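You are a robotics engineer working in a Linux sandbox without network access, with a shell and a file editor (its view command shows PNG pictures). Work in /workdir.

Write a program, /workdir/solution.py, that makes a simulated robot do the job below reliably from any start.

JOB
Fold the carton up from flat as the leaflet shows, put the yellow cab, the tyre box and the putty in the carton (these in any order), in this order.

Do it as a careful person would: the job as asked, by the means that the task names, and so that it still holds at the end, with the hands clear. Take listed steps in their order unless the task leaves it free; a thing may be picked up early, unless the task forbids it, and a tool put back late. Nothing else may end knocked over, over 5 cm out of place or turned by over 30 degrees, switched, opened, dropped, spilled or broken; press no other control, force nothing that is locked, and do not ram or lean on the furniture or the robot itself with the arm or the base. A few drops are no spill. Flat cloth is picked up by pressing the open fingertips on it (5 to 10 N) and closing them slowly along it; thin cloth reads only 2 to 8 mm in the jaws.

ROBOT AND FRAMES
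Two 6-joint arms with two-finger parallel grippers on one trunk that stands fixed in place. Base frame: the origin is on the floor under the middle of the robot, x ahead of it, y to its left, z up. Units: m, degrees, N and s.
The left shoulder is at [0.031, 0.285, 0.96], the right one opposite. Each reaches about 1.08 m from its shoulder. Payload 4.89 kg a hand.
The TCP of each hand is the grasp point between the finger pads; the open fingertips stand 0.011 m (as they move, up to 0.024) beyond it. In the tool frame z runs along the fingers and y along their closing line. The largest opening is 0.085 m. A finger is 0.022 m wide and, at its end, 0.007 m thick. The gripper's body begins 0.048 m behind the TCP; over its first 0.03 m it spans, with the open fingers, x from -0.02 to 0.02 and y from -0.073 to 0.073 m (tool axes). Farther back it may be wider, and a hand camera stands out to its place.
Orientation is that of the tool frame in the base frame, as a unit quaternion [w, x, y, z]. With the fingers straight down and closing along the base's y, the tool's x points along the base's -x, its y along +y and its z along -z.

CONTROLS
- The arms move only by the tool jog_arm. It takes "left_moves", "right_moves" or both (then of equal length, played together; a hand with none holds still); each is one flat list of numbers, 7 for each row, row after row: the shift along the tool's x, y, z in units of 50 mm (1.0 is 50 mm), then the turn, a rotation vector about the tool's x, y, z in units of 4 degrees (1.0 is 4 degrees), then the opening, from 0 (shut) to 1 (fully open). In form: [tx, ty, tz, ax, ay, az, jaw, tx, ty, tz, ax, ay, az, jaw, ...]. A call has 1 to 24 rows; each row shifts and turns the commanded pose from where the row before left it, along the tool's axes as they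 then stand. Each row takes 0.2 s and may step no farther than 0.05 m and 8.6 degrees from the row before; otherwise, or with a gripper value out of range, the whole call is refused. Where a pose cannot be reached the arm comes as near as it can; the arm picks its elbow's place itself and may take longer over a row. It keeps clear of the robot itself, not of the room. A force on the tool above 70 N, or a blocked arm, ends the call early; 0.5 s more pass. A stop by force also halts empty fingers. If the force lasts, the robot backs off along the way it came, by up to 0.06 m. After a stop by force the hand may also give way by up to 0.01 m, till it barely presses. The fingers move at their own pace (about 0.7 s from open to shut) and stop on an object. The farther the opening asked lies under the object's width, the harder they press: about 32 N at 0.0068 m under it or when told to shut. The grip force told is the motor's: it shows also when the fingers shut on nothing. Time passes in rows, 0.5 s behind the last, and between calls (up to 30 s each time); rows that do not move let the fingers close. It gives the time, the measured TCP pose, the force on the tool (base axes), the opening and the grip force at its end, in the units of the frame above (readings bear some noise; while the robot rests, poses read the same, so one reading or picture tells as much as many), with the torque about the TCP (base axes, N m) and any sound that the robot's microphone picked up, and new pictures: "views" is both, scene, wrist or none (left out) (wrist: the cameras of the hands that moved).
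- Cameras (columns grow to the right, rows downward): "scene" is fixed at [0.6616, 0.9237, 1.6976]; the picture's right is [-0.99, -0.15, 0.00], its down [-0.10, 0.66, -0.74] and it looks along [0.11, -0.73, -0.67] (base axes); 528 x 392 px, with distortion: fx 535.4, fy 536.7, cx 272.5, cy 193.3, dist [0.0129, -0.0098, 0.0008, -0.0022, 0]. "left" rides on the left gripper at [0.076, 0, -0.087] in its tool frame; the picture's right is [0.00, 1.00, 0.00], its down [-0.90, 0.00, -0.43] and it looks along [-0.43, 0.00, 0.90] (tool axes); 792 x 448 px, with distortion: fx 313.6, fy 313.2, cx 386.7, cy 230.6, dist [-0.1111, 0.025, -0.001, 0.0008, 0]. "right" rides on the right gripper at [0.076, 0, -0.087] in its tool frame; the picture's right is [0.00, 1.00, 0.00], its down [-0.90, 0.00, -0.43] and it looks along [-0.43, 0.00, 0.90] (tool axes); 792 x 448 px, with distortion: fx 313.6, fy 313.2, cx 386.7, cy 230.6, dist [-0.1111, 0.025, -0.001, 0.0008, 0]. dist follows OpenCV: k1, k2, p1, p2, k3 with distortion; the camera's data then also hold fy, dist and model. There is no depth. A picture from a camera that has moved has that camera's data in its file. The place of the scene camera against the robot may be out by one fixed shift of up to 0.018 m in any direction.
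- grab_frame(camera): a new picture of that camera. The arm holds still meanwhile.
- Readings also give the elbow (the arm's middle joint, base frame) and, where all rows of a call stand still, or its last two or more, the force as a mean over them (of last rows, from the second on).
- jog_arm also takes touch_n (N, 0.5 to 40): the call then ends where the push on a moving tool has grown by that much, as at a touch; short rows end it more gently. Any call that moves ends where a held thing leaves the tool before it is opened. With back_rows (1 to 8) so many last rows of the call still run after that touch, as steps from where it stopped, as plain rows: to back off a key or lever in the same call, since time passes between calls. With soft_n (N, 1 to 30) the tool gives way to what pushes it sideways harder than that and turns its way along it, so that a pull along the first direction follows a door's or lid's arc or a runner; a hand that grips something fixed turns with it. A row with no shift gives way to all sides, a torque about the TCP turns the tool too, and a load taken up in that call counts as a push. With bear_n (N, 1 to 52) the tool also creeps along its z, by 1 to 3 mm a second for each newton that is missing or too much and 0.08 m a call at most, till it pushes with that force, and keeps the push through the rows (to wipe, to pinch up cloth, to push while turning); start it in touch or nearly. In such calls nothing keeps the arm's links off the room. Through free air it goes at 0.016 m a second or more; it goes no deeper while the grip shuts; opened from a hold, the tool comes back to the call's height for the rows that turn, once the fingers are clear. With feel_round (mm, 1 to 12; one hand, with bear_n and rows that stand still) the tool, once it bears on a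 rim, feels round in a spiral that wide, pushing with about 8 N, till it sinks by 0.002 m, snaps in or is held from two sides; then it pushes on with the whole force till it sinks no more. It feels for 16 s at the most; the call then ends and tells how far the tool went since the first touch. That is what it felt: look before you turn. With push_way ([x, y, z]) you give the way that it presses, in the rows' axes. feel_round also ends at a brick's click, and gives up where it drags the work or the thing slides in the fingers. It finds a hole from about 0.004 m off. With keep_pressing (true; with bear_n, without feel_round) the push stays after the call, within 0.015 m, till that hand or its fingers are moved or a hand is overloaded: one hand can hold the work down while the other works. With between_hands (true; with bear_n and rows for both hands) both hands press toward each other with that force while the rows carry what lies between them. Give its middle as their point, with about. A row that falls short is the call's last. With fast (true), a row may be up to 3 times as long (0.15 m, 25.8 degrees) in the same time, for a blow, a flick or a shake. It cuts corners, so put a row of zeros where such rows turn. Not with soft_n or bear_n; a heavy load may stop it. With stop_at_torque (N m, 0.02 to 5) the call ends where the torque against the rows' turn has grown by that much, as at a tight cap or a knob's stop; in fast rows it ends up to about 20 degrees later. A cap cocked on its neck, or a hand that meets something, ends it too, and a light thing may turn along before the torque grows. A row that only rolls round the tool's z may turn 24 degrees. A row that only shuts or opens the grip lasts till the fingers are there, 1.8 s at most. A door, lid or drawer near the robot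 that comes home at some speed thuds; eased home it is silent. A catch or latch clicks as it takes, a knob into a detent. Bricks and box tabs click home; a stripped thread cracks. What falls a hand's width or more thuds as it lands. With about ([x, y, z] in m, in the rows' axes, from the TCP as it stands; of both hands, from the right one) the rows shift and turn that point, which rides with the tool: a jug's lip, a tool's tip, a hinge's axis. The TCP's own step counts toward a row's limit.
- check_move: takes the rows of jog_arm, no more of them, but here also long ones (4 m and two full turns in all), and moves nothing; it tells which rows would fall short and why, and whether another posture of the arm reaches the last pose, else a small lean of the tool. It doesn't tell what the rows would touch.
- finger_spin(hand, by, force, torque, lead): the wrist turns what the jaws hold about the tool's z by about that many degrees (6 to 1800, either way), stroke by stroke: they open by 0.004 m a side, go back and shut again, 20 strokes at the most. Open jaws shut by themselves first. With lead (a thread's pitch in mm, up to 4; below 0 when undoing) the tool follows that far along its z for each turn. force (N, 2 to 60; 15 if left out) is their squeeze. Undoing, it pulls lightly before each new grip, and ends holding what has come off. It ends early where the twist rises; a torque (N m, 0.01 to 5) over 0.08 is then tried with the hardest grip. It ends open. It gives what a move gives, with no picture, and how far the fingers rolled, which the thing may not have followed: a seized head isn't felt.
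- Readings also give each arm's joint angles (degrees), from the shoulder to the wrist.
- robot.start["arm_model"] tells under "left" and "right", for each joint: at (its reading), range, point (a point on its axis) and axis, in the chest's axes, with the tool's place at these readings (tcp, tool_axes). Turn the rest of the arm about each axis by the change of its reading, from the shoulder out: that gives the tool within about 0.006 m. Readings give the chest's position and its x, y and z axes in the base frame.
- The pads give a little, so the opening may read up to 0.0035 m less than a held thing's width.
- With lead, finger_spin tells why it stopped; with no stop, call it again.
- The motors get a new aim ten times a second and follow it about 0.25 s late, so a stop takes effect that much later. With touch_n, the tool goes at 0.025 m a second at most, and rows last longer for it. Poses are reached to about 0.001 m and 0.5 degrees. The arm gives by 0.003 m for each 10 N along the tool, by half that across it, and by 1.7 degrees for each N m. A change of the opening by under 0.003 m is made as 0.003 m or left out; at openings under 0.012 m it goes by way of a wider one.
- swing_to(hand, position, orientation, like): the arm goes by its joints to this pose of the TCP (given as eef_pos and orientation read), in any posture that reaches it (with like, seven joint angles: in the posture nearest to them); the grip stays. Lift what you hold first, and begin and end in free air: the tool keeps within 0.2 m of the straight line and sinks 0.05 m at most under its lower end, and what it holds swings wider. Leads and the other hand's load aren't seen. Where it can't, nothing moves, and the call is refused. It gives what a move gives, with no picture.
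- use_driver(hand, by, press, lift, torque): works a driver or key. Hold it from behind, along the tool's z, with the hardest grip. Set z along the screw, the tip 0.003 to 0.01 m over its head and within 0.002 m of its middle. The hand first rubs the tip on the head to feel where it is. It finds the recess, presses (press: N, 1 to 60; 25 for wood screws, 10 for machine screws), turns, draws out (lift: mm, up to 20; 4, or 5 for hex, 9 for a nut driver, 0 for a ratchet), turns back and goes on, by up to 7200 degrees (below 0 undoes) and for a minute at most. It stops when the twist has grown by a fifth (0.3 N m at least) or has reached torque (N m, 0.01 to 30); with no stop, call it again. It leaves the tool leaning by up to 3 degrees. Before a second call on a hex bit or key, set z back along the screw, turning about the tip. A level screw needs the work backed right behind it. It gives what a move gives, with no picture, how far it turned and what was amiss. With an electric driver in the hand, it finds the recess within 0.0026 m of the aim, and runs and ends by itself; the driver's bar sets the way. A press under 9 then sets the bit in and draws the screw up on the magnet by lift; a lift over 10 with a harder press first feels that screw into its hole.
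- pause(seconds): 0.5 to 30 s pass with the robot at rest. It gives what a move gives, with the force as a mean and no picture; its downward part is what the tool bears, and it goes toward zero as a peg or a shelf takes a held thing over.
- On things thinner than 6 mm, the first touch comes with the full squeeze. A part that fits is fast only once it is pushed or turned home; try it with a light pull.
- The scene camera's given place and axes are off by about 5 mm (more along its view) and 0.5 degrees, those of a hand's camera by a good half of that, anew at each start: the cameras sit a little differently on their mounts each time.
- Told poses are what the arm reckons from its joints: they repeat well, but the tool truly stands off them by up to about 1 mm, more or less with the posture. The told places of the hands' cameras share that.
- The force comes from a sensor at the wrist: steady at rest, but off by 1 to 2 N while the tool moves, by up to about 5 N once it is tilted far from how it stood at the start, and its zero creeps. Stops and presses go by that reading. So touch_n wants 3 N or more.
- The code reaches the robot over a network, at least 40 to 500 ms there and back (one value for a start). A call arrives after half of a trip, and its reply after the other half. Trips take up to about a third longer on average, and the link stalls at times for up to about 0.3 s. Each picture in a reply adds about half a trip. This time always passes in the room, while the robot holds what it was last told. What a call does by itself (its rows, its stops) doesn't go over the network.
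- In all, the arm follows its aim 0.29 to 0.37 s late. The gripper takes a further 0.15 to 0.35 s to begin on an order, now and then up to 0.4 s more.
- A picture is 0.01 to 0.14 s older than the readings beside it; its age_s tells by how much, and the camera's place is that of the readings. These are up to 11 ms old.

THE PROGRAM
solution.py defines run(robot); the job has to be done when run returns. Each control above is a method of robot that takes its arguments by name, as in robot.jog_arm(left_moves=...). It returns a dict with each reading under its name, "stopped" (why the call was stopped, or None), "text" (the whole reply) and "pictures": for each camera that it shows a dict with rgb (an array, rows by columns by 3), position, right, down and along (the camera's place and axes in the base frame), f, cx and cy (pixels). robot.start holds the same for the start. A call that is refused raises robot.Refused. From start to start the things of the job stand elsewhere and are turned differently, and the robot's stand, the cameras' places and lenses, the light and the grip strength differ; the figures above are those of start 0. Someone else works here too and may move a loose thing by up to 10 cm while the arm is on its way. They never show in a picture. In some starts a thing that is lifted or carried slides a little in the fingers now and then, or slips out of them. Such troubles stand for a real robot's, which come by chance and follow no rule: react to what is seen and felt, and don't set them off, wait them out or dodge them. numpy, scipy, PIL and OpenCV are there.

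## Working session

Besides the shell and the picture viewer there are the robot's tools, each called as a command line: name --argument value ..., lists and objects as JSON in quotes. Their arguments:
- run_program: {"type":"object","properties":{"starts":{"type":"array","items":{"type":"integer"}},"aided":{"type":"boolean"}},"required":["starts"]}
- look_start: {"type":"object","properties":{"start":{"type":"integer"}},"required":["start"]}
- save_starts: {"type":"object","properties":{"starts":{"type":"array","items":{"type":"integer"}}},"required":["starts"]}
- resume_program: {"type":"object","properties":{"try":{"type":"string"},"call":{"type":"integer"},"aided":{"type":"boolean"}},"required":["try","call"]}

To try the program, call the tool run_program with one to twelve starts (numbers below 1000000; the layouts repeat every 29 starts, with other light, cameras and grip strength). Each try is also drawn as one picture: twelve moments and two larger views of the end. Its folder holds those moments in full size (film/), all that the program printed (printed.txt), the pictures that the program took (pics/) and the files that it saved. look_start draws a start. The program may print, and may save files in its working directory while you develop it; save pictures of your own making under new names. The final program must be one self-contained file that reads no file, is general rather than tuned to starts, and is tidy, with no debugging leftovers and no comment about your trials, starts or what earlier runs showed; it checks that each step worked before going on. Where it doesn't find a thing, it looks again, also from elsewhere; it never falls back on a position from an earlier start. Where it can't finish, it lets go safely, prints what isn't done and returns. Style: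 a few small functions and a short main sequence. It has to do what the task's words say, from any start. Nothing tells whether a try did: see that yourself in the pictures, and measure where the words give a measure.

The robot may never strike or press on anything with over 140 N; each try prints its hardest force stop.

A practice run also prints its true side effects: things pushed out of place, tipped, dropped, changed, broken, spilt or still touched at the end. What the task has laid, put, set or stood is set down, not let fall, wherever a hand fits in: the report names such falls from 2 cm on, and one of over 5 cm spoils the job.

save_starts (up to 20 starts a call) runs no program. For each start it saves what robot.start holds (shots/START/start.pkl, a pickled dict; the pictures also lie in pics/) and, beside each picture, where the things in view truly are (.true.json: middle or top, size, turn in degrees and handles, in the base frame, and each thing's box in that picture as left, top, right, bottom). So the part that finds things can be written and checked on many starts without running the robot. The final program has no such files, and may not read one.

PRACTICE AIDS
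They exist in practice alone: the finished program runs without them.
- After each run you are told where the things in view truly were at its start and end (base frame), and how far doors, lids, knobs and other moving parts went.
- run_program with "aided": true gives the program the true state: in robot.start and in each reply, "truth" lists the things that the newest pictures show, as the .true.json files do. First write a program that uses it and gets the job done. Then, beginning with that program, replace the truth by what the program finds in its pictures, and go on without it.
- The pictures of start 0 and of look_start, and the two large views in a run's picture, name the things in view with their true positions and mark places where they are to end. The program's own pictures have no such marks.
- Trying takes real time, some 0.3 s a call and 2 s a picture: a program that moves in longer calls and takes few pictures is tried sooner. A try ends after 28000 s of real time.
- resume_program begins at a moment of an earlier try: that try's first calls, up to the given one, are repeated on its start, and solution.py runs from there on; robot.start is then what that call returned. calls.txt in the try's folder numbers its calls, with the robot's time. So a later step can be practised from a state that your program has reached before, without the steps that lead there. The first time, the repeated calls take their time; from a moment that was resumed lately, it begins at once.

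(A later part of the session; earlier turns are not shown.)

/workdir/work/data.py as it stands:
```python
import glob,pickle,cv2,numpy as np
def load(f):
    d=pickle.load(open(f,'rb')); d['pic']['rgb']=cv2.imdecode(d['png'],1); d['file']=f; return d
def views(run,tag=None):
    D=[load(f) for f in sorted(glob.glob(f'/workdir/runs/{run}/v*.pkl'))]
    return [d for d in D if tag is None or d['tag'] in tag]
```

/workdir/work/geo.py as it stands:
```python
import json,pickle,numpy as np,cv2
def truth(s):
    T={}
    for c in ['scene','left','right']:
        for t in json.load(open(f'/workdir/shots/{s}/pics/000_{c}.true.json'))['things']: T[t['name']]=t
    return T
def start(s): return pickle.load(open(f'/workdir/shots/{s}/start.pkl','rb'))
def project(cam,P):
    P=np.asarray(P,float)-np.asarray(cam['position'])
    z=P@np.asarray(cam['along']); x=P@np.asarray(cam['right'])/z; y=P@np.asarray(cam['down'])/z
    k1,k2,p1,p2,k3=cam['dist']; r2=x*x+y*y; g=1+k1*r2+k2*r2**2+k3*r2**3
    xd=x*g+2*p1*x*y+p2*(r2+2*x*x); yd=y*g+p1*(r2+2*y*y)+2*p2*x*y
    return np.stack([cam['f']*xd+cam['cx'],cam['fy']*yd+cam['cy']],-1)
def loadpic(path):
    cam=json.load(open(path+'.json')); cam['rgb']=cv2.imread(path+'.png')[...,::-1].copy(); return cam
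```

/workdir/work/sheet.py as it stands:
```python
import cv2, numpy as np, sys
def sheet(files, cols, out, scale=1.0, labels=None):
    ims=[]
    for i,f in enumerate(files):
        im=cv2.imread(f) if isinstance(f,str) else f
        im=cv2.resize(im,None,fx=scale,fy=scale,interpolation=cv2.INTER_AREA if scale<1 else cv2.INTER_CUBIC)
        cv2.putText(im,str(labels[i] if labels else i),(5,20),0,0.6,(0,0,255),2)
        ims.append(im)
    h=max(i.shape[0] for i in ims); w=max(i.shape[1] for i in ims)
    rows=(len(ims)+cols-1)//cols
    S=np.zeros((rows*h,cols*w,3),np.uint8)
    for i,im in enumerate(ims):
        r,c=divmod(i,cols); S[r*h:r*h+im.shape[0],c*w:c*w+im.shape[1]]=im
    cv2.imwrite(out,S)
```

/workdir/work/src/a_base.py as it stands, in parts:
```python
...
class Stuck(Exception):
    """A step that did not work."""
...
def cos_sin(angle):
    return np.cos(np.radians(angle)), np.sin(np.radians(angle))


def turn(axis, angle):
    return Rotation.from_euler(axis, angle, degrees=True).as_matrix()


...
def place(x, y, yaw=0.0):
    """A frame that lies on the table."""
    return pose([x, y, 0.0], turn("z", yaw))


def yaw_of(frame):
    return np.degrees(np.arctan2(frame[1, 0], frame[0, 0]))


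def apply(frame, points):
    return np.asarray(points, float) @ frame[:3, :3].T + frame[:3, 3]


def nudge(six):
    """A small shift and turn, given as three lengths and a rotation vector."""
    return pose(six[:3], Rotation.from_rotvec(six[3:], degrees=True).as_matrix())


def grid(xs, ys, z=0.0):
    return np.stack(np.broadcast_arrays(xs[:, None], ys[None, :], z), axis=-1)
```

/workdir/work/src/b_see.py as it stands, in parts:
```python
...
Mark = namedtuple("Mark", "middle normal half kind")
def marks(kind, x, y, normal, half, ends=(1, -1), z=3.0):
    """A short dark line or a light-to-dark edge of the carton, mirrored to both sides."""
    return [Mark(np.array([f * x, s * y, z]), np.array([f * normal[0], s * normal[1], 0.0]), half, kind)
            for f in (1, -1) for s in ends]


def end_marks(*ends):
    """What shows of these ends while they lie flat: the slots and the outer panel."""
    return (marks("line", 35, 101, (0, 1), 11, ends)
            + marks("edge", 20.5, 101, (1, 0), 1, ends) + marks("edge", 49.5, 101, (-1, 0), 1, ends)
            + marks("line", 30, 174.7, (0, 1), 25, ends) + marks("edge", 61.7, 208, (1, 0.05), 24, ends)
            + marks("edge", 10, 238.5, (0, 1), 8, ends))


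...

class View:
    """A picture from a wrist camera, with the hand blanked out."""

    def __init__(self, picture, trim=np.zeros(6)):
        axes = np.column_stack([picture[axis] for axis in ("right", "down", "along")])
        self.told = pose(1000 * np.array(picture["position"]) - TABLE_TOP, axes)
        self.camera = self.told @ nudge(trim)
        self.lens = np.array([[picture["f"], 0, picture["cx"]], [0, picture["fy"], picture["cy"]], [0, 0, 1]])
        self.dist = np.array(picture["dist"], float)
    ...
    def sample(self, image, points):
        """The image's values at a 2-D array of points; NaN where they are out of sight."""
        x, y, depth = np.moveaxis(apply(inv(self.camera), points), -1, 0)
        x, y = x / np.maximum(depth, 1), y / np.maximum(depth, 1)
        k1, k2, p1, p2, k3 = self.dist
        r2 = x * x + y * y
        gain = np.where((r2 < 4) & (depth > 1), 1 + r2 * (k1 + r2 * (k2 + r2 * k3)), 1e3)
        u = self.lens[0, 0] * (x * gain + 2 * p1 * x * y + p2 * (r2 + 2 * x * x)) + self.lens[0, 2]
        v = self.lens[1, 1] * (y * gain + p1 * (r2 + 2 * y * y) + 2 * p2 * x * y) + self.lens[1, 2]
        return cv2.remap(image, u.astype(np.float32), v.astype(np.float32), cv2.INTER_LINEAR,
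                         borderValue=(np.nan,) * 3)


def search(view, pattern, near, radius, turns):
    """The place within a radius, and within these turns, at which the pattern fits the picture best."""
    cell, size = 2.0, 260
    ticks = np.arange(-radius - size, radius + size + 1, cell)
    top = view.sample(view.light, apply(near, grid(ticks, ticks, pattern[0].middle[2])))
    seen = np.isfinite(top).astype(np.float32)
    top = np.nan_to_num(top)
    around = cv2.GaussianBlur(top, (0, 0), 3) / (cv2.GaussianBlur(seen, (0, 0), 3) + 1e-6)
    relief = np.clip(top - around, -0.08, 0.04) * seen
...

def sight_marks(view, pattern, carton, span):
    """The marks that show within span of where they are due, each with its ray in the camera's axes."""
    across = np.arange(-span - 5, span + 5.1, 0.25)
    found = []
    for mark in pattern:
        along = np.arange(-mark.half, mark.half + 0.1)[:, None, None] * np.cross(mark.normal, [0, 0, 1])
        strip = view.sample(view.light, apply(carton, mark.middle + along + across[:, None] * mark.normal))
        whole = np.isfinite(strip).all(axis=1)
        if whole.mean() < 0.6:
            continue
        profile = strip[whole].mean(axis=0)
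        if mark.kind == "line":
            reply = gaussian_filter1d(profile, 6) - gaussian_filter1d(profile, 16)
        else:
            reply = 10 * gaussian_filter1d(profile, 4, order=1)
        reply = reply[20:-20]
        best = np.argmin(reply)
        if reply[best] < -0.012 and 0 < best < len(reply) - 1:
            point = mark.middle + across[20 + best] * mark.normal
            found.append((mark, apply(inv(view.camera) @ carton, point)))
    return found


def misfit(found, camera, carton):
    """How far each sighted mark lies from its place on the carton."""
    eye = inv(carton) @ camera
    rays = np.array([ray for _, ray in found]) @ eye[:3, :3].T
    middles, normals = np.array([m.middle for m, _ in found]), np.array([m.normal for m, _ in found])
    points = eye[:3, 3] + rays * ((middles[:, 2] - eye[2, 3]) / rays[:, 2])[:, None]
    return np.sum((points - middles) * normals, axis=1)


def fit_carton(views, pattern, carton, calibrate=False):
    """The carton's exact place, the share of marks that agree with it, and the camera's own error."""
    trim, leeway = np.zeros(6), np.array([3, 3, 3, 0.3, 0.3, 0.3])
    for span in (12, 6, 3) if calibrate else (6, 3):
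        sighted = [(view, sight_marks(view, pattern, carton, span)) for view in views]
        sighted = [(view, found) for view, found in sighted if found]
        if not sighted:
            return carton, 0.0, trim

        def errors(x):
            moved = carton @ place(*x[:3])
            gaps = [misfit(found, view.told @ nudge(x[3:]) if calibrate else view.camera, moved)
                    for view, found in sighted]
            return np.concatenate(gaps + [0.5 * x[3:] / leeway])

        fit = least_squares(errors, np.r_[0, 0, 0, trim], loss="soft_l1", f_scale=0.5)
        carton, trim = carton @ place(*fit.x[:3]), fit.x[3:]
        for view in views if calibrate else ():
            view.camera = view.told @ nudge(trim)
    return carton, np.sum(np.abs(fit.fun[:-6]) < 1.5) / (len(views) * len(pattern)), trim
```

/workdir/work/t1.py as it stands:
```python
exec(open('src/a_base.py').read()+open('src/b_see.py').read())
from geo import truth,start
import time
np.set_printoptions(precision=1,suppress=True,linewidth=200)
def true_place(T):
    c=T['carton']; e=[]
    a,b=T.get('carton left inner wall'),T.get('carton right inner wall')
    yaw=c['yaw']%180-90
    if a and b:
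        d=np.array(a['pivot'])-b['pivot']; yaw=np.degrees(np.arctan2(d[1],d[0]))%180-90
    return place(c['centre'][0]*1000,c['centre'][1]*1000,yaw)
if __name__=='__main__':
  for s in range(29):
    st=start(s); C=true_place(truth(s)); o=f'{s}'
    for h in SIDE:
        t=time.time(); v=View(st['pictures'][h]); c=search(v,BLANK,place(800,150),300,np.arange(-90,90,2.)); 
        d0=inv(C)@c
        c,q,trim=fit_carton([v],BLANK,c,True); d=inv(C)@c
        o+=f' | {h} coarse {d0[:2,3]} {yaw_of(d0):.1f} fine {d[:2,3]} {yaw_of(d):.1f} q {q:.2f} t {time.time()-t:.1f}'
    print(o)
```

View /workdir/work/v.png

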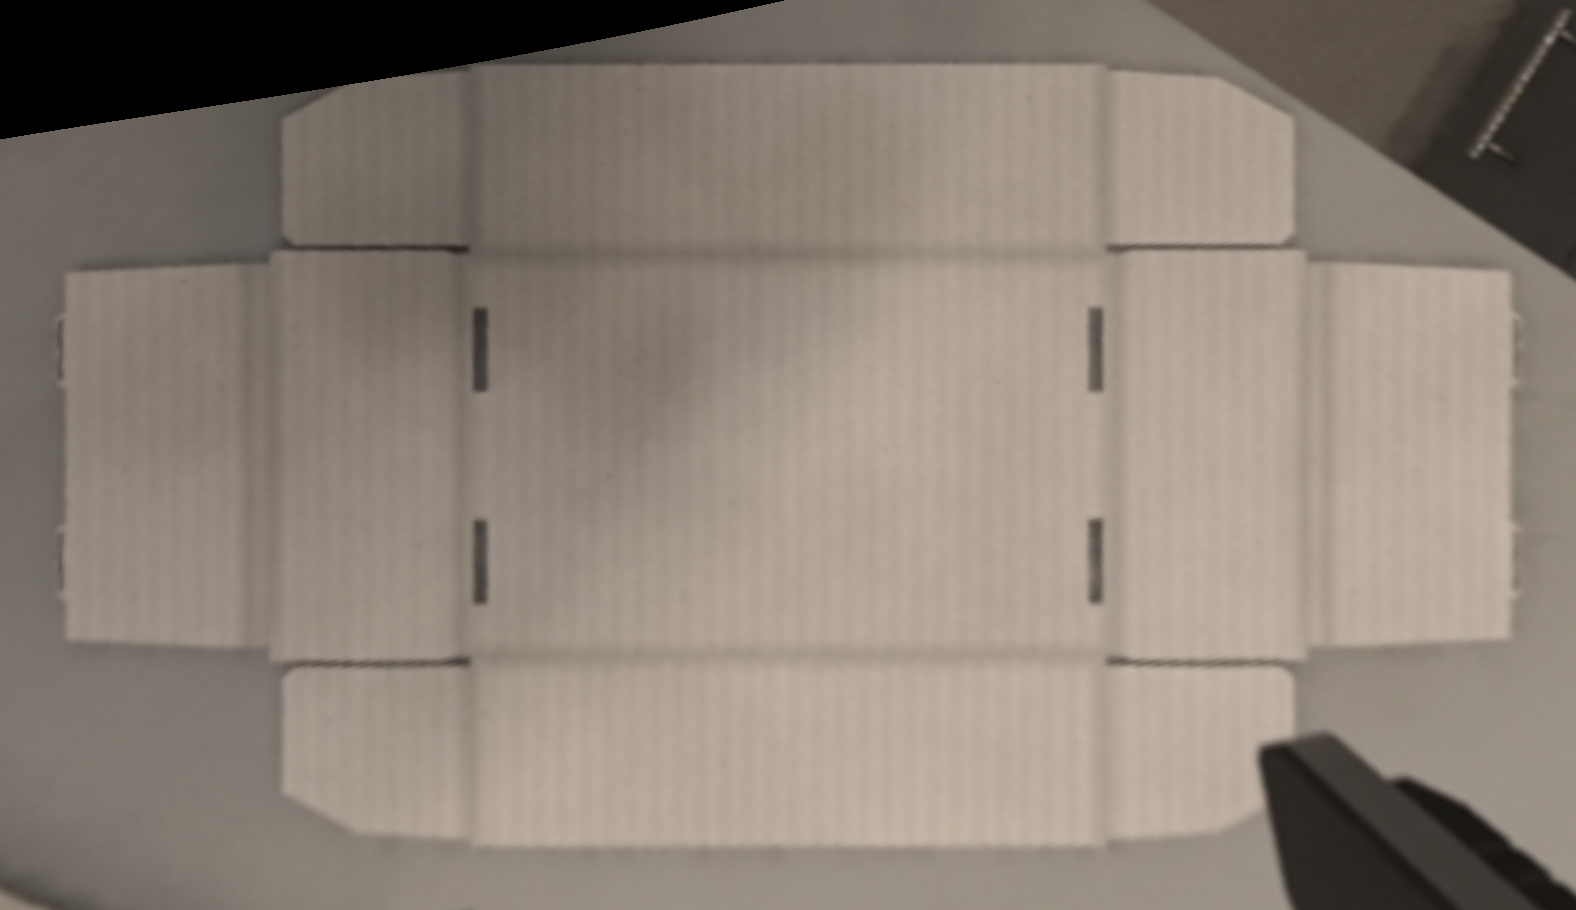

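```bash
cd /workdir/work; python - <<'E'
s=open('src/b_see.py').read()
a=s.index('    return (marks("line", 35, 101'); b=s.index('class View')
s=s[:a]+'''    return (marks("line", 35, 101.5, (0, 1), 11, ends) + marks("edge", 21.3, 101.5, (1, 0), 1, ends)
            + marks("edge", 48.7, 101.5, (-1, 0), 1, ends) + marks("edge", 62.2, 208, (1, 0.05), 24, ends)
            + marks("edge", 10, 238.3, (0, 1), 8, ends))


BLANK = (end_marks(1, -1) + marks("line", 66.5, 45, (1, 0), 40) + marks("edge", 129, 50, (1, 0), 45)
         + marks("line", 68.8, 135, (1, 0), 24) + marks("line", 98, 104.5, (0, 1), 24)
         + marks("edge", 90, 166.5, (0, 1), 17))


'''+s[b:]
s=s.replace('''                         borderValue=(np.nan,) * 3)
''','''                         borderValue=(np.nan,) * 3)

    def rays(self, pixels):
        """Where pixels lie on the plane one unit ahead of the camera."""
        return cv2.undistortPoints(np.asarray(pixels, float).reshape(-1, 1, 2), self.lens, self.dist)[:, 0]

    def meet(self, rays, z):
        """Where these rays meet the level z."""
        ways = np.column_stack([rays, np.ones(len(rays))]) @ self.camera[:3, :3].T
        return self.camera[:3, 3] + ways * ((z - self.camera[2, 3]) / np.minimum(ways[:, 2:], -1e-3))
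''')
open('src/b_see.py','w').write(s)
E
cat > src/c_things.py <<'E'

def find_edge(views, blank):
    """A frame on the table's near edge, with X pointing onto the table."""
    along, across = np.arange(-380, 381, 5.0), np.arange(-420, -60, 1.0)

    def steps(yaw):
        points = apply(place(*blank[:2, 3], yaw), grid(across, along))
        bare = np.any(np.abs(apply(inv(blank), points)[..., :2]) > [138, 246], axis=-1)
        light = np.concatenate([np.where(bare, view.sample(view.light, points), np.nan) for view in views], axis=1)
        step = np.ma.masked_invalid(light[4:] - light[:-4])
        return np.ma.abs(step.clip(-0.2, 0.2).sum(axis=1)).filled(0) / np.maximum(step.count(axis=1), len(along))

    yaw = max(np.arange(-70, 70.1, 1), key=lambda a: steps(a).max())
    yaw = max(yaw + np.arange(-0.8, 0.81, 0.1), key=lambda a: steps(a).max())
    strength = steps(yaw)
    if strength.max() < 0.04:
        raise Stuck("the table's edge is not in sight")
    inmost = np.flatnonzero(strength > 0.6 * strength.max())[-1]
    rows = np.arange(max(0, inmost - 6), min(inmost + 2, len(strength)))
    return place(*blank[:2, 3], yaw) @ place(np.average(across[rows] + 2, weights=strength[rows] ** 2), 0)


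def bare_table(views, edge, xs, ys):
    """For each cell of a grid of the edge's frame, how far the bare table reaches round it."""
    points = apply(edge, grid(xs, ys))
    slopes = [np.hypot(*np.gradient(cv2.GaussianBlur(view.sample(view.light, points), (3, 3), 0.8))) for view in views]
    smooth = (np.fmax.reduce(slopes) < 0.035) & (xs[:, None] > 0)
    _, label = cv2.connectedComponents(cv2.erode(smooth.astype(np.uint8), np.ones((3, 3))), connectivity=4)
    front = label[(xs > 10) & (xs < 60)]
    table = label == np.bincount(front[front > 0], minlength=1).argmax()
    return (xs[1] - xs[0]) * cv2.distanceTransform(np.pad(table & smooth, 1).astype(np.uint8), cv2.DIST_L2, 5)[1:-1, 1:-1]


def box(length, width, height):
    return np.array(list(product((-1, 1), repeat=3))) * [length / 2, width / 2, height / 2]


def can(diameter, height):
    return np.array([[*np.multiply(cos_sin(a), diameter / 2), z] for a in range(0, 360, 15) for z in (-height / 2, height / 2)])


Kind = namedtuple("Kind", "shape colour")
GOODS = {
    "tyre box": Kind(box(70, 46, 36), lambda r, g, b: (r < 0.6 * b) & (g < 0.85 * b)),
    "yellow cab": Kind(box(75, 58, 54), lambda r, g, b: (b < 0.5 * r) & (b < 0.6 * g) & (g < 1.05 * r)),
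    "putty": Kind(can(44, 38), lambda r, g, b: (r < 0.72 * g) & (b < 0.8 * g)),
}
Thing = namedtuple("Thing", "frame size round doubt")


def outline(view, name, edge):
    """The rays to the patch of this thing's colour on the table, and whether all of it is in sight."""
    colours = cv2.GaussianBlur(view.rgb, (0, 0), 1)
    colours /= np.median(colours[~view.hand], axis=0)
    patch = GOODS[name].colour(*np.moveaxis(colours, -1, 0)) & ~view.hand & (colours.max(axis=2) > 0.2)
    pixels = np.argwhere(cv2.morphologyEx(patch.astype(np.uint8), cv2.MORPH_OPEN, np.ones((3, 3))))[:, ::-1]
    if len(pixels) < 60:
        return None, False
    spots = view.meet(view.rays(pixels), 25)
    on_table = (apply(inv(edge), spots)[:, 0] > -20) & (norm(spots[:, :2], axis=1) < 1300)
    if on_table.sum() < 60:
        return None, False
    pixels = pixels[on_table & (norm(spots - np.median(spots[on_table], axis=0), axis=1) < 85)]
    if len(pixels) < 60:
        return None, False
    hidden = cv2.dilate(np.pad(view.hand[1:-1, 1:-1], 1, constant_values=True).astype(np.uint8), np.ones((5, 5)))
    return view.rays(cv2.convexHull(pixels.astype(np.int32))), not hidden[pixels[:, 1], pixels[:, 0]].any()


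def find_thing(view, name, edge, ground=0.0):
    """The place and the resting side at which the thing's shape fits its outline best, or None."""
    rays, whole = outline(view, name, edge)
    if rays is None:
        return None
    ways = np.array(cos_sin(np.arange(0, 360, 7.5)))
    extent, middle = (rays @ ways).max(axis=0), view.meet(rays, 25).mean(axis=0)
    distance, to_camera = apply(inv(view.camera), middle)[2], inv(view.camera)
    best = None
    for tipped, rest in enumerate((np.eye(3), turn("x", 90), turn("y", 90))):
        shape = GOODS[name].shape @ rest.T
        if np.ptp(shape[:, 1]) > np.ptp(shape[:, 0]) + 1:
            shape = shape @ turn("z", 90).T
        size = np.ptp(shape, axis=0)

        def errors(x):
            seen = apply(to_camera @ place(*x), shape + [0, 0, ground + size[2] / 2])
            spare = distance * ((seen[:, :2] / seen[:, 2:] @ ways).max(axis=0) - extent)
            return np.where(spare > 0, 1.5 * np.log1p(np.abs(spare) / 1.5), spare)

        for yaw in (0, 45, 90, 135):
            fit = least_squares(errors, [*middle[:2], yaw], xtol=1e-5, ftol=1e-3)
            doubt = np.sqrt(np.mean(fit.fun ** 2)) * (1.3 if tipped else 1) + 0.3 * bool(tipped)
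            if best is None or doubt < best.doubt:
                best = Thing(place(*fit.x), size, len(shape) > 8 and not tipped, doubt)
    return best._replace(doubt=best.doubt + distance / 300 + (0 if whole else 5))

E
cat > t3.py <<'E'
exec(open('src/a_base.py').read()+open('src/b_see.py').read()+open('src/c_things.py').read())
from data import *
from sheet import sheet
from t1 import true_place
import time
np.set_printoptions(precision=1,suppress=True,linewidth=200)
ims=[]
for s in (0,8,10,12,18,21,24,28):
    D=views(f'031_start{s}'); V=[View(d['pic']) for d in D if d['tag']=='calib']
    c=search(V[1],BLANK,place(800,150),300,np.arange(-90,90,2.)); c,q,trim=fit_carton(V,BLANK,c,True)
    t=time.time(); e=find_edge(V,c); print(s,'q',round(q,2),'edge',e[:2,3],round(yaw_of(e),2),round(time.time()-t,1))
    S=[View(d['pic']) for d in D if d['tag']=='survey']
    xs,ys=np.arange(-20,480,3.),np.arange(-800,100,3.)
    ims.append(cv2.applyColorMap(np.clip(bare_table(S+V,e,xs,ys)*3,0,255).astype(np.uint8)[::-1,::-1],cv2.COLORMAP_JET))
    for n in GOODS:
        o=f'   {n:10s}'
        for d in D:
            if d['tag'] not in('survey',n): continue
            t=time.time(); th=find_thing(View(d['pic']),n,e); T=d['T'].get(n)
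            if th is None or T is None: o+=' | none'; continue
            dd=inv(place(T['centre'][0]*1000,T['centre'][1]*1000,T['yaw']))@th.frame
            o+=f" | {dd[:2,3]} {(yaw_of(dd)+90)%180-90:.0f} h{th.size[2]:.0f} d{th.doubt:.1f}"
        print(o,round(time.time()-t,2))
sheet(ims,4,'v.png',1.3)
E
python t3.py
```

```text
0 q 0.83 edge [601.4  96.2] 0.4 1.2
   tyre box   | [-4.3  8.5] 4 h36 d3.6 | [-1.6 20.8] -4 h36 d3.6 | [-2.5  0.6] 0 h36 d2.2 0.08
   yellow cab | [-4.1 -9.8] 7 h54 d3.6 | [ -5.8 -10.2] 5 h54 d3.5 | [ 1.1 -9. ] -3 h54 d2.5 0.08
   putty      | [8.  0.4] -5 h38 d2.8 | [3.  0.6] 44 h38 d2.1 | [4.7 1.1] 7 h38 d2.2 0.08
8 q 0.86 edge [602.5 282.6] -0.6 1.2
   tyre box   | [ 3.6 30.5] -14 h36 d4.2 | [68.4  5.3] 1 h36 d9.7 | [-2.  -1.1] 1 h36 d4.2 0.08
   yellow cab | [0.2 4.9] -0 h54 d3.5 | [-3.3  1.7] -0 h75 d2.7 | [3.7 3.8] 4 h54 d2.6 0.08
   putty      | [-0.5 -0.4] 18 h38 d3.4 | [-4.2 -0.8] -40 h38 d3.1 | [-5.6 -1.3] 78 h38 d2.5 0.06
10 q 0.88 edge [700.  166.3] 0.3 1.3
   tyre box   | [-1.8  9.8] -22 h36 d3.7 | [-3.   7.9] -17 h36 d3.8 | [-3.1 -1.3] 2 h36 d2.4 0.07
   yellow cab | [-30.  -24.3] 47 h54 d10.3 | [ 4.7 -5.5] 4 h54 d8.5 | [ 5.  -3.2] 1 h54 d2.2 0.08
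   putty      | [-2.   2.9] -24 h38 d3.4 | [-1.6  5.1] 1 h38 d3.1 | [-4.1  3. ] -59 h38 d2.0 0.07
12 q 0.82 edge [695.5 224.3] 48.3 1.3
   tyre box   | none | [69.8 -1.6] -4 h36 d5.2 | [68.4 -2.7] -7 h36 d4.3 0.07
   yellow cab | none | none | none 0.05
   putty      | none | none | none 0.05
18 q 0.78 edge [603.3 217.4] -0.8 1.2
   tyre box   | [ 1.6 16.1] 1 h36 d3.7 | [-25.  -3.] -40 h36 d9.3 | [ 0.1 -2.7] 1 h36 d2.5 0.08
   yellow cab | [ 5.  -0.2] 6 h54 d3.5 | [ 7.1 -6.8] 86 h54 d3.6 | [6.  3.1] 1 h54 d2.8 0.08
   putty      | [-4.7 -3.9] -50 h38 d3.4 | [-3.8 -3.6] 62 h38 d3.1 | [-3.9  2.5] -22 h38 d2.5 0.07
21 q 0.86 edge [650.9 250. ] -0.8 1.2
   tyre box   | [-3.7  4.4] 23 h36 d3.8 | [-6.7  5.8] -22 h36 d3.8 | [-4.9  0.4] 2 h36 d2.7 0.07
   yellow cab | [-5.  -4.7] 0 h54 d3.7 | [-6.  -8.4] 2 h54 d3.5 | [-9.4  2.2] -3 h54 d3.1 0.07
   putty      | [-4.5 -2.5] 33 h38 d3.6 | [ 5.8 -2.3] 45 h38 d3.3 | [7.9 1.5] 8 h38 d2.3 0.07
24 q 0.85 edge [653.  318.2] -0.3 1.2
   tyre box   | [-1.9 10.4] -17 h36 d3.9 | [-6.6  0.2] 3 h36 d3.6 | [-6.  -1.3] 1 h36 d2.6 0.08
   yellow cab | [-12.7  -5.5] 4 h54 d3.9 | [-6.5 -4.1] -1 h54 d3.1 | [-7.  -3.5] 81 h54 d3.4 0.08
   putty      | [-1.9  5.6] 33 h38 d3.3 | [-7.3  1.2] -47 h38 d3.1 | [-10.7  -4.8] -31 h38 d2.7 0.08
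28 q 0.88 edge [729.  372.9] -45.2 1.3
   tyre box   | [ 0.5 17.5] -2 h36 d3.8 | [-31.9  22.9] 40 h36 d9.5 | [-1.6 -1.4] -0 h36 d3.8 0.07
   yellow cab | [-1.4 -1.9] 8 h54 d3.4 | none | [7.4 2.2] 1 h54 d2.8 0.07
   putty      | [-1.9  1. ] -86 h38 d2.9 | none | [-3.5 -0.6] 4 h38 d2.5 0.07
```

View /workdir/work/v.png

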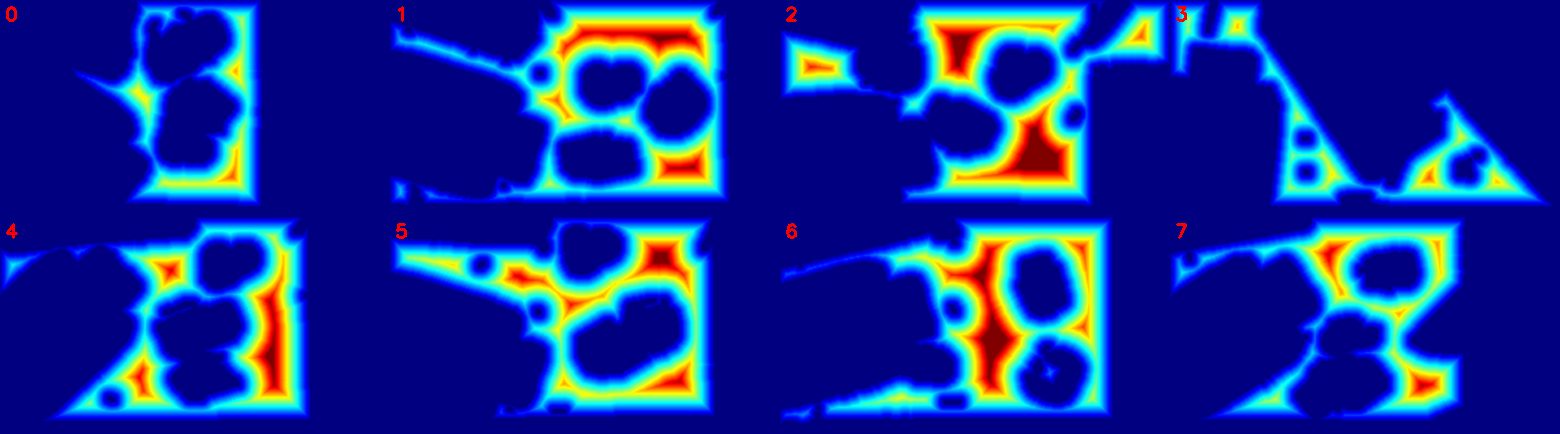

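```bash
cd /workdir/work; cat > t4.py <<'E'
exec(open('src/a_base.py').read()+open('src/b_see.py').read()+open('src/c_things.py').read())
from data import *
from sheet import sheet
from geo import project
def px(v,P):
    q=apply(inv(v.camera),P); return cv2.projectPoints(q,np.zeros(3),np.zeros(3),v.lens,v.dist)[0][:,0]
ims=[]
for s in (0,21,24,28):
    for d in views(f'031_start{s}',GOODS):
        v=View(d['pic']); n=d['tag']; e=place(560,0,-45 if s==28 else 0); T=d['T'][n]; im=cv2.resize(d['pic']['rgb'][110:280,305:475,::-1].copy(),None,fx=2,fy=2)
        def draw(P,col): cv2.polylines(im,[cv2.convexHull(((P-[305,110]+0.25)*2*16).astype(np.int32))],True,col,1,cv2.LINE_AA,4)
        sh=GOODS[n].shape; sh=sh-[0,0,sh[:,2].min()]
        draw(px(v,apply(place(T['centre'][0]*1000,T['centre'][1]*1000,T['yaw']),sh)),(0,0,255))
        r,_=outline(v,n,e); draw(px(v,v.meet(r,0)),(255,255,0))
        ims.append(im)
D=views('031_start12',('calib',))
sheet(ims,6,'v.png',0.85)
sheet([d['pic']['rgb'][...,::-1].copy() for d in D],3,'l.png',0.73)
a,b=cv2.imread('v.png'),cv2.imread('l.png'); w=min(a.shape[1],b.shape[1]); cv2.imwrite('v.png',np.r_[a[:,:w],b[:,:w]])
E
python t4.py
```

```text
(no output)
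```

View /workdir/work/v.png

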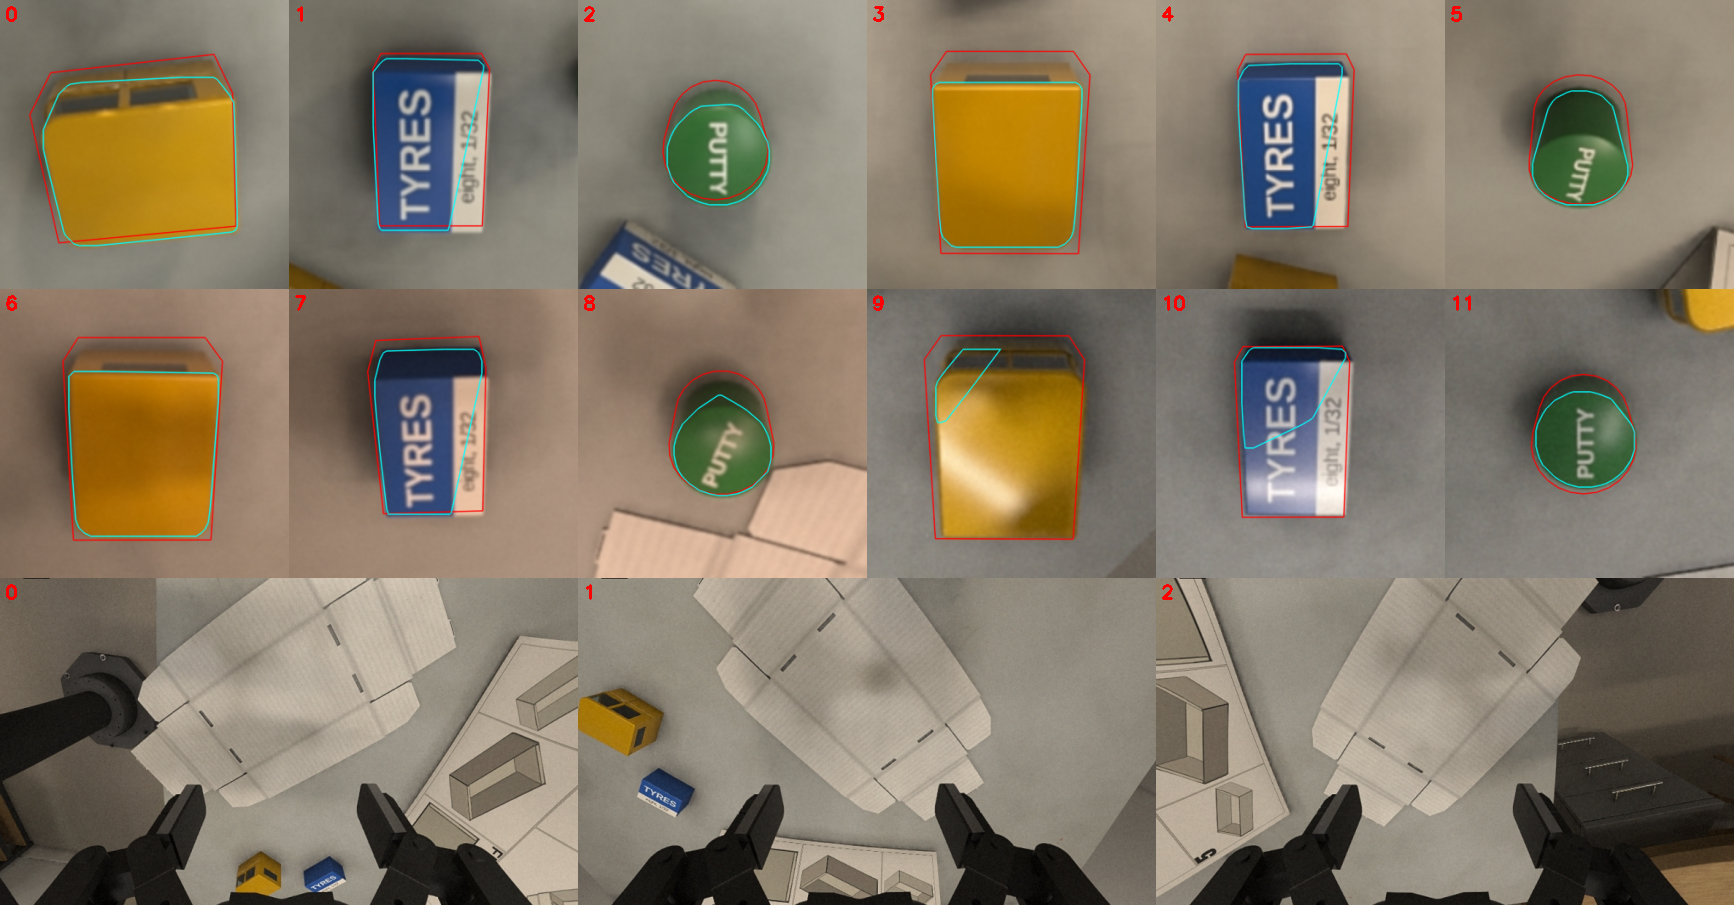

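```bash
cd /workdir/work; cat > src/c_things.py <<'E'

def find_edge(views, blank):
    """A frame on the table's near edge, with X pointing onto the table."""
    across, along = np.arange(-420, -60, 2.0), np.arange(-600, 401, 8.0)

    def steps(yaw):
        points = apply(place(*blank[:2, 3], yaw), grid(across, along))
        bare = np.any(np.abs(apply(inv(blank), points)[..., :2]) > [138, 246], axis=-1)
        light = np.hstack([np.where(bare, view.sample(view.light, points), np.nan) for view in views])
        return np.nansum(np.clip(light[3:] - light[:-3], -0.2, 0.2), axis=1)

    yaw = max(np.arange(-70, 70.1, 1), key=lambda a: steps(a).max())
    strength = steps(yaw)
    edge = place(*blank[:2, 3], yaw) @ place(across[np.flatnonzero(strength > 0.6 * strength.max())[-1]], 0)
    pattern = [Mark(np.array([0, y, 0]), np.array([-1, 0, 0]), 15, "edge") for y in range(-560, 400, 40)]
    above = [view for view in views if apply(inv(edge), view.camera[:3, 3])[0] > 0]
    edge, share, _ = fit_frame(above, pattern, edge, spans=(8, 3))
    if share * len(above) < 0.3:
        raise Stuck("the table's edge is not in sight")
    return edge


def bare_table(views, edge, xs, ys):
    """For each cell of a grid of the edge's frame, how far the bare table reaches round it."""
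    points = apply(edge, grid(xs, ys))
    slopes = [np.hypot(*np.gradient(cv2.GaussianBlur(view.sample(view.light, points), (3, 3), 1))) for view in views]
    smooth = ((np.fmin.reduce(slopes) < 0.02) & (xs[:, None] > 0)).astype(np.uint8)
    _, label = cv2.connectedComponents(cv2.erode(smooth, np.ones((5, 5))), connectivity=4)
    front = label[(xs > 10) & (xs < 80)]
    table = label == np.bincount(front[front > 0], minlength=1).argmax()
    return (xs[1] - xs[0]) * (2 + cv2.distanceTransform(np.pad(table, 1).astype(np.uint8), cv2.DIST_L2, 5)[1:-1, 1:-1])


def box(length, width, height):
    return np.array(list(product((-1, 1), repeat=3))) * [length / 2, width / 2, height / 2]


def can(diameter, height):
    return np.array([[*np.multiply(cos_sin(a), diameter / 2), z]
                     for a in range(0, 360, 15) for z in (-height / 2, height / 2)])


# A kind's whole shape, the coloured part of its top, and how strongly a colour is its own (1: surely).
Kind = namedtuple("Kind", "shape top tint")
GOODS = {
    "tyre box": Kind(box(70, 46, 36), box(70, 32, 0) + [0, 7, 18], lambda r, g, b: (b - np.maximum(r, g)) / 0.4),
    "yellow cab": Kind(box(73, 56, 54), box(69, 52, 0) + [0, 0, 27], lambda r, g, b: (np.minimum(r, g) - b) / 0.9),
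    "putty": Kind(can(44, 38), can(43, 0) + [0, 0, 19], lambda r, g, b: (g - np.maximum(r, b)) / 0.35),
}
Thing = namedtuple("Thing", "frame size round doubt")


def outline(view, name, edge):
    """The rays round the patch of this thing's colour on the table, and whether all of it is in sight."""
    colours = np.log(cv2.GaussianBlur(view.rgb, (0, 0), 1) + 4)
    colours -= np.median(colours[view.light > np.nanmedian(view.light)], axis=0)
    tint = np.where(view.hand, 0, GOODS[name].tint(*np.moveaxis(colours, -1, 0)))
    pixels = np.argwhere(cv2.erode((tint > 1).astype(np.uint8), np.ones((3, 3))))[:, ::-1]
    if len(pixels) >= 40:
        spots = view.meet(view.rays(pixels), 25)
        pixels = pixels[(apply(inv(edge), spots)[:, 0] > -20) & (norm(spots[:, :2], axis=1) < 1300)]
    if len(pixels) < 40:
        return None, False
    spots = view.meet(view.rays(pixels), 25)
    pixels = pixels[norm(spots - spots[np.argsort(spots[:, 1])[len(spots) // 2]], axis=1) < 100]
    _, label = cv2.connectedComponents(cv2.erode((tint > 0.4).astype(np.uint8), np.ones((3, 3))))
    patch = np.isin(label, label[pixels[:, 1], pixels[:, 0]])
    hidden = cv2.dilate(np.pad(view.hand[1:-1, 1:-1], 1, constant_values=True).astype(np.uint8), np.ones((7, 7)))
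    return view.rays(cv2.convexHull(np.argwhere(patch)[:, ::-1].astype(np.int32))), not hidden[patch].any()


def find_thing(view, name, edge):
    """The place and resting side at which the thing's shape fits its patch of colour best, or None."""
    rays, whole = outline(view, name, edge)
    if rays is None:
        return None
    ways = np.array(cos_sin(np.arange(0, 360, 7.5)))
    extent, middle = (rays @ ways).max(axis=0), view.meet(rays, 25).mean(axis=0)
    to_camera = inv(view.camera)
    distance = apply(to_camera, middle)[2]

    def overhang(points, x):
        seen = apply(to_camera @ place(*x), points)
        return distance * ((seen[:, :2] / seen[:, 2:] @ ways).max(axis=0) - extent)

    best = None
    for tipped, rest in enumerate((np.eye(3), turn("x", 90), turn("y", 90))):
        shape = GOODS[name].shape @ rest.T
        if np.ptp(shape[:, 1]) > np.ptp(shape[:, 0]) + 1:
            shape = shape @ turn("z", 90).T
        size = np.ptp(shape, axis=0)
        top = 0.93 * shape[shape[:, 2] > 0] if tipped else GOODS[name].top
        shape, top = shape + [0, 0, size[2] / 2], top + [0, 0, size[2] / 2]

        def errors(x):
            outer = overhang(shape, x)
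            return np.minimum(outer, 0) + np.maximum(overhang(top, x), 0) + 0.1 * np.maximum(outer, 0)

        for yaw in range(0, 360, 45):
            fit = least_squares(errors, [*middle[:2], yaw], xtol=1e-5, ftol=1e-3)
            doubt = np.sqrt(np.mean(fit.fun ** 2)) + 0.6 * bool(tipped)
            if best is None or doubt < best.doubt:
                best = Thing(place(*fit.x), size, len(shape) > 8 and not tipped, doubt)
    return best._replace(doubt=best.doubt + distance / 300 + (0 if whole else 5))

E
python - <<'E'
s=open('/workdir/work/src/b_see.py').read()
a=s.index('def fit_carton')
s=s[:a]+'''def fit_frame(views, pattern, frame, spans=(6, 3), calibrate=False):
    """The pattern's exact place, the share of its marks that agree with that, and the camera's own error."""
    trim, leeway = np.zeros(6), np.array([3, 3, 3, 0.3, 0.3, 0.3])
    for span in spans:
        sighted = [(view, sight_marks(view, pattern, frame, span)) for view in views]
        sighted = [(view, found) for view, found in sighted if found]
        if not sighted:
            return frame, 0.0, trim

        def errors(x):
            moved = frame @ place(*x[:3])
            gaps = [misfit(found, view.told @ nudge(x[3:]) if calibrate else view.camera, moved)
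                    for view, found in sighted]
            return np.concatenate(gaps + [0.01 * x[:3], 0.5 * x[3:] / leeway])

        fit = least_squares(errors, np.r_[0, 0, 0, trim], loss="soft_l1", f_scale=0.5)
        frame, trim = frame @ place(*fit.x[:3]), fit.x[3:]
        for view in views if calibrate else ():
            view.camera = view.told @ nudge(trim)
    return frame, np.sum(np.abs(fit.fun[:-9]) < 1.5) / (len(views) * len(pattern)), trim

'''
s=s.replace('def sight_marks(view, pattern, carton, span)','def sight_marks(view, pattern, frame, span)').replace('apply(carton, mark.middle','apply(frame, mark.middle').replace('inv(view.camera) @ carton','inv(view.camera) @ frame').replace('def misfit(found, camera, carton)','def misfit(found, camera, frame)').replace('eye = inv(carton)','eye = inv(frame)').replace('its place on the carton','its place in the frame')
open('/workdir/work/src/b_see.py','w').write(s)
s=open('/workdir/work/t3.py').read()
s=s.replace("fit_carton(V,BLANK,c,True)","fit_frame(V,BLANK,c,(12,6,3),True)").replace("    S=[View(d['pic']) for d in D if d['tag']=='survey']\n","")
s=s.replace("    t=time.time(); e=find_edge(V,c)","""    S=[View(d['pic']) for d in D if d['tag']=='survey']; _,q2,trim=fit_frame(S,BLANK,c,(12,6,3),True); print(q2,trim)
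    t=time.time(); e=find_edge(V+S,c)""").replace("View(d['pic']),n,e","View(d['pic'],trim),n,e")
open('/workdir/work/t3.py','w').write(s)
E
python t3.py
```

```text
0.9 [ 0.1 -1.3  4.3  0.4 -0.1 -0.2]
0 q 0.83 edge [601.   97.4] 0.04 0.5
   tyre box   | [ 1.7 13.5] -5 h36 d3.6 | [-1.3  2.9] -0 h36 d3.8 | [2.2 0.1] -2 h36 d1.5 0.08
   yellow cab | [3.2 3.7] -3 h54 d2.5 | [2.7 1.2] -1 h54 d2.4 | [2.3 1.6] -0 h54 d1.4 0.09
   putty      | [-1.  -0.1] 3 h38 d2.1 | [ 1.3 -0.3] 6 h38 d2.1 | [-0.4  0.7] 6 h38 d1.1 0.07
0.65 [ 0.  -0.1  0.1 -0.4 -0.   0. ]
8 q 0.86 edge [602.2 280.5] 0.08 0.5
   tyre box   | [ 3.5 10.5] -14 h36 d3.1 | [30.5 11.6] -17 h70 d11.8 | [29.3  2.1] 90 h70 d10.4 0.08
   yellow cab | [-2.1  0.5] 4 h54 d2.2 | [-0.1  3.2] -1 h54 d2.1 | [1.8 3.4] 0 h54 d1.2 0.09
   putty      | [ 0.6 -1.4] -55 h38 d2.5 | [-0.8  0.2] 13 h38 d2.3 | [-0.5 -1.2] 41 h38 d1.4 0.07
0.85 [-0.  -1.1  3.1  0.1 -0.2  0.1]
10 q 0.88 edge [699.9 166.9] 0.31 0.5
   tyre box   | [5.5 7.1] -13 h36 d2.9 | [3.5 8.3] -10 h36 d2.5 | [ 1.1 -1.3] -2 h36 d1.7 0.08
   yellow cab | [-38.9  26.5] -66 h73 d17.0 | [-1.8  6.3] -16 h54 d8.5 | [2.5 3.2] 2 h54 d1.6 0.09
   putty      | [-0.4 -3.8] 50 h38 d2.5 | [-1.1 -2.2] 66 h38 d2.2 | [-1.2 -1.6] -73 h38 d1.1 0.09
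0.625 [ 0.   0.7 -1.5  0.4  0.2 -0.1]
12 q 0.82 edge [599.7 310. ] -0.41 0.5
   tyre box   | [-69.2  14.4] -42 h70 d20.0 | [-6.8  2.1] 1 h36 d2.6 | [-5.9  3.6] -3 h36 d1.5 0.07
   yellow cab | [-3.9  4.5] -1 h54 d1.9 | [-5.  -0.8] 0 h73 d2.2 | [-0.9  1.4] 0 h54 d1.5 0.09
   putty      | [-5.7  2.8] -30 h38 d2.1 | [-3.2  1.1] -78 h38 d2.1 | [-4.4  0.8] 24 h38 d1.2 0.09
0.7 [-0.   0.  -0.  -0.3 -0.1  0. ]
18 q 0.78 edge [601.6 214.6] -0.06 0.5
   tyre box   | [ 1.9 10. ] 1 h46 d3.4 | [-22.4  -3.4] -40 h70 d12.0 | [ 2.8 -3.1] -2 h36 d1.6 0.08
   yellow cab | [4.5 3.8] 2 h54 d2.4 | [1.7 2.7] -2 h73 d2.6 | [2.4 3.2] 0 h54 d1.6 0.08
   putty      | [-3.7 -5.4] 39 h38 d2.6 | [-3.2 -3.4] -85 h38 d2.2 | [-2.9 -2.9] 35 h38 d1.3 0.07
0.8375 [ 0.   1.4 -5.6  0.1 -0.1 -0. ]
21 q 0.86 edge [650.7 247.6] -0.06 0.5
   tyre box   | [-1.5  2.2] 2 h36 d2.5 | [-3.7 -1.1] -0 h36 d3.8 | [-0.7  0.8] -2 h36 d1.6 0.07
   yellow cab | [1.6 0.6] -4 h54 d2.5 | [ 0.9 -2.2] -0 h56 d2.6 | [0.3 1.5] -0 h54 d1.8 0.08
   putty      | [-2.5 -2.6] -4 h38 d2.8 | [-0.2 -2.9] -43 h38 d2.4 | [ 2.8 -0.3] 40 h38 d1.2 0.08
0.675 [-0.   1.1 -3.1 -0.1 -0.1 -0.2]
24 q 0.85 edge [652.9 317.2] -0.24 0.5
   tyre box   | [3.5 8.7] -12 h36 d3.0 | [1.  9.7] -10 h36 d2.7 | [-1.4 -1.1] -2 h36 d1.6 0.08
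   yellow cab | [1.9 0.3] -2 h73 d2.5 | [-3.1 -2.6] -1 h56 d2.3 | [-1.8  0.1] -1 h54 d1.8 0.09
   putty      | [-1.6  5. ] -12 h38 d2.4 | [-4.   4.9] -18 h38 d1.9 | [-2.6 -1.2] -11 h38 d1.3 0.08
0.9 [-0.   0.9 -2.1  0.2 -0.  -0. ]
28 q 0.88 edge [728.5 372.4] -45.16 0.5
   tyre box   | [ 2.4 -1. ] -2 h36 d3.5 | [-19.   20.9] 37 h70 d15.9 | [23.2  1.6] -11 h70 d3.9 0.09
   yellow cab | [-1.2  0.4] 0 h54 d1.6 | none | [2.3 1.8] -0 h54 d1.4 0.09
   putty      | [0.1 2.2] -18 h38 d2.0 | none | [ 2.7 -0.5] 61 h38 d1.4 0.1
```

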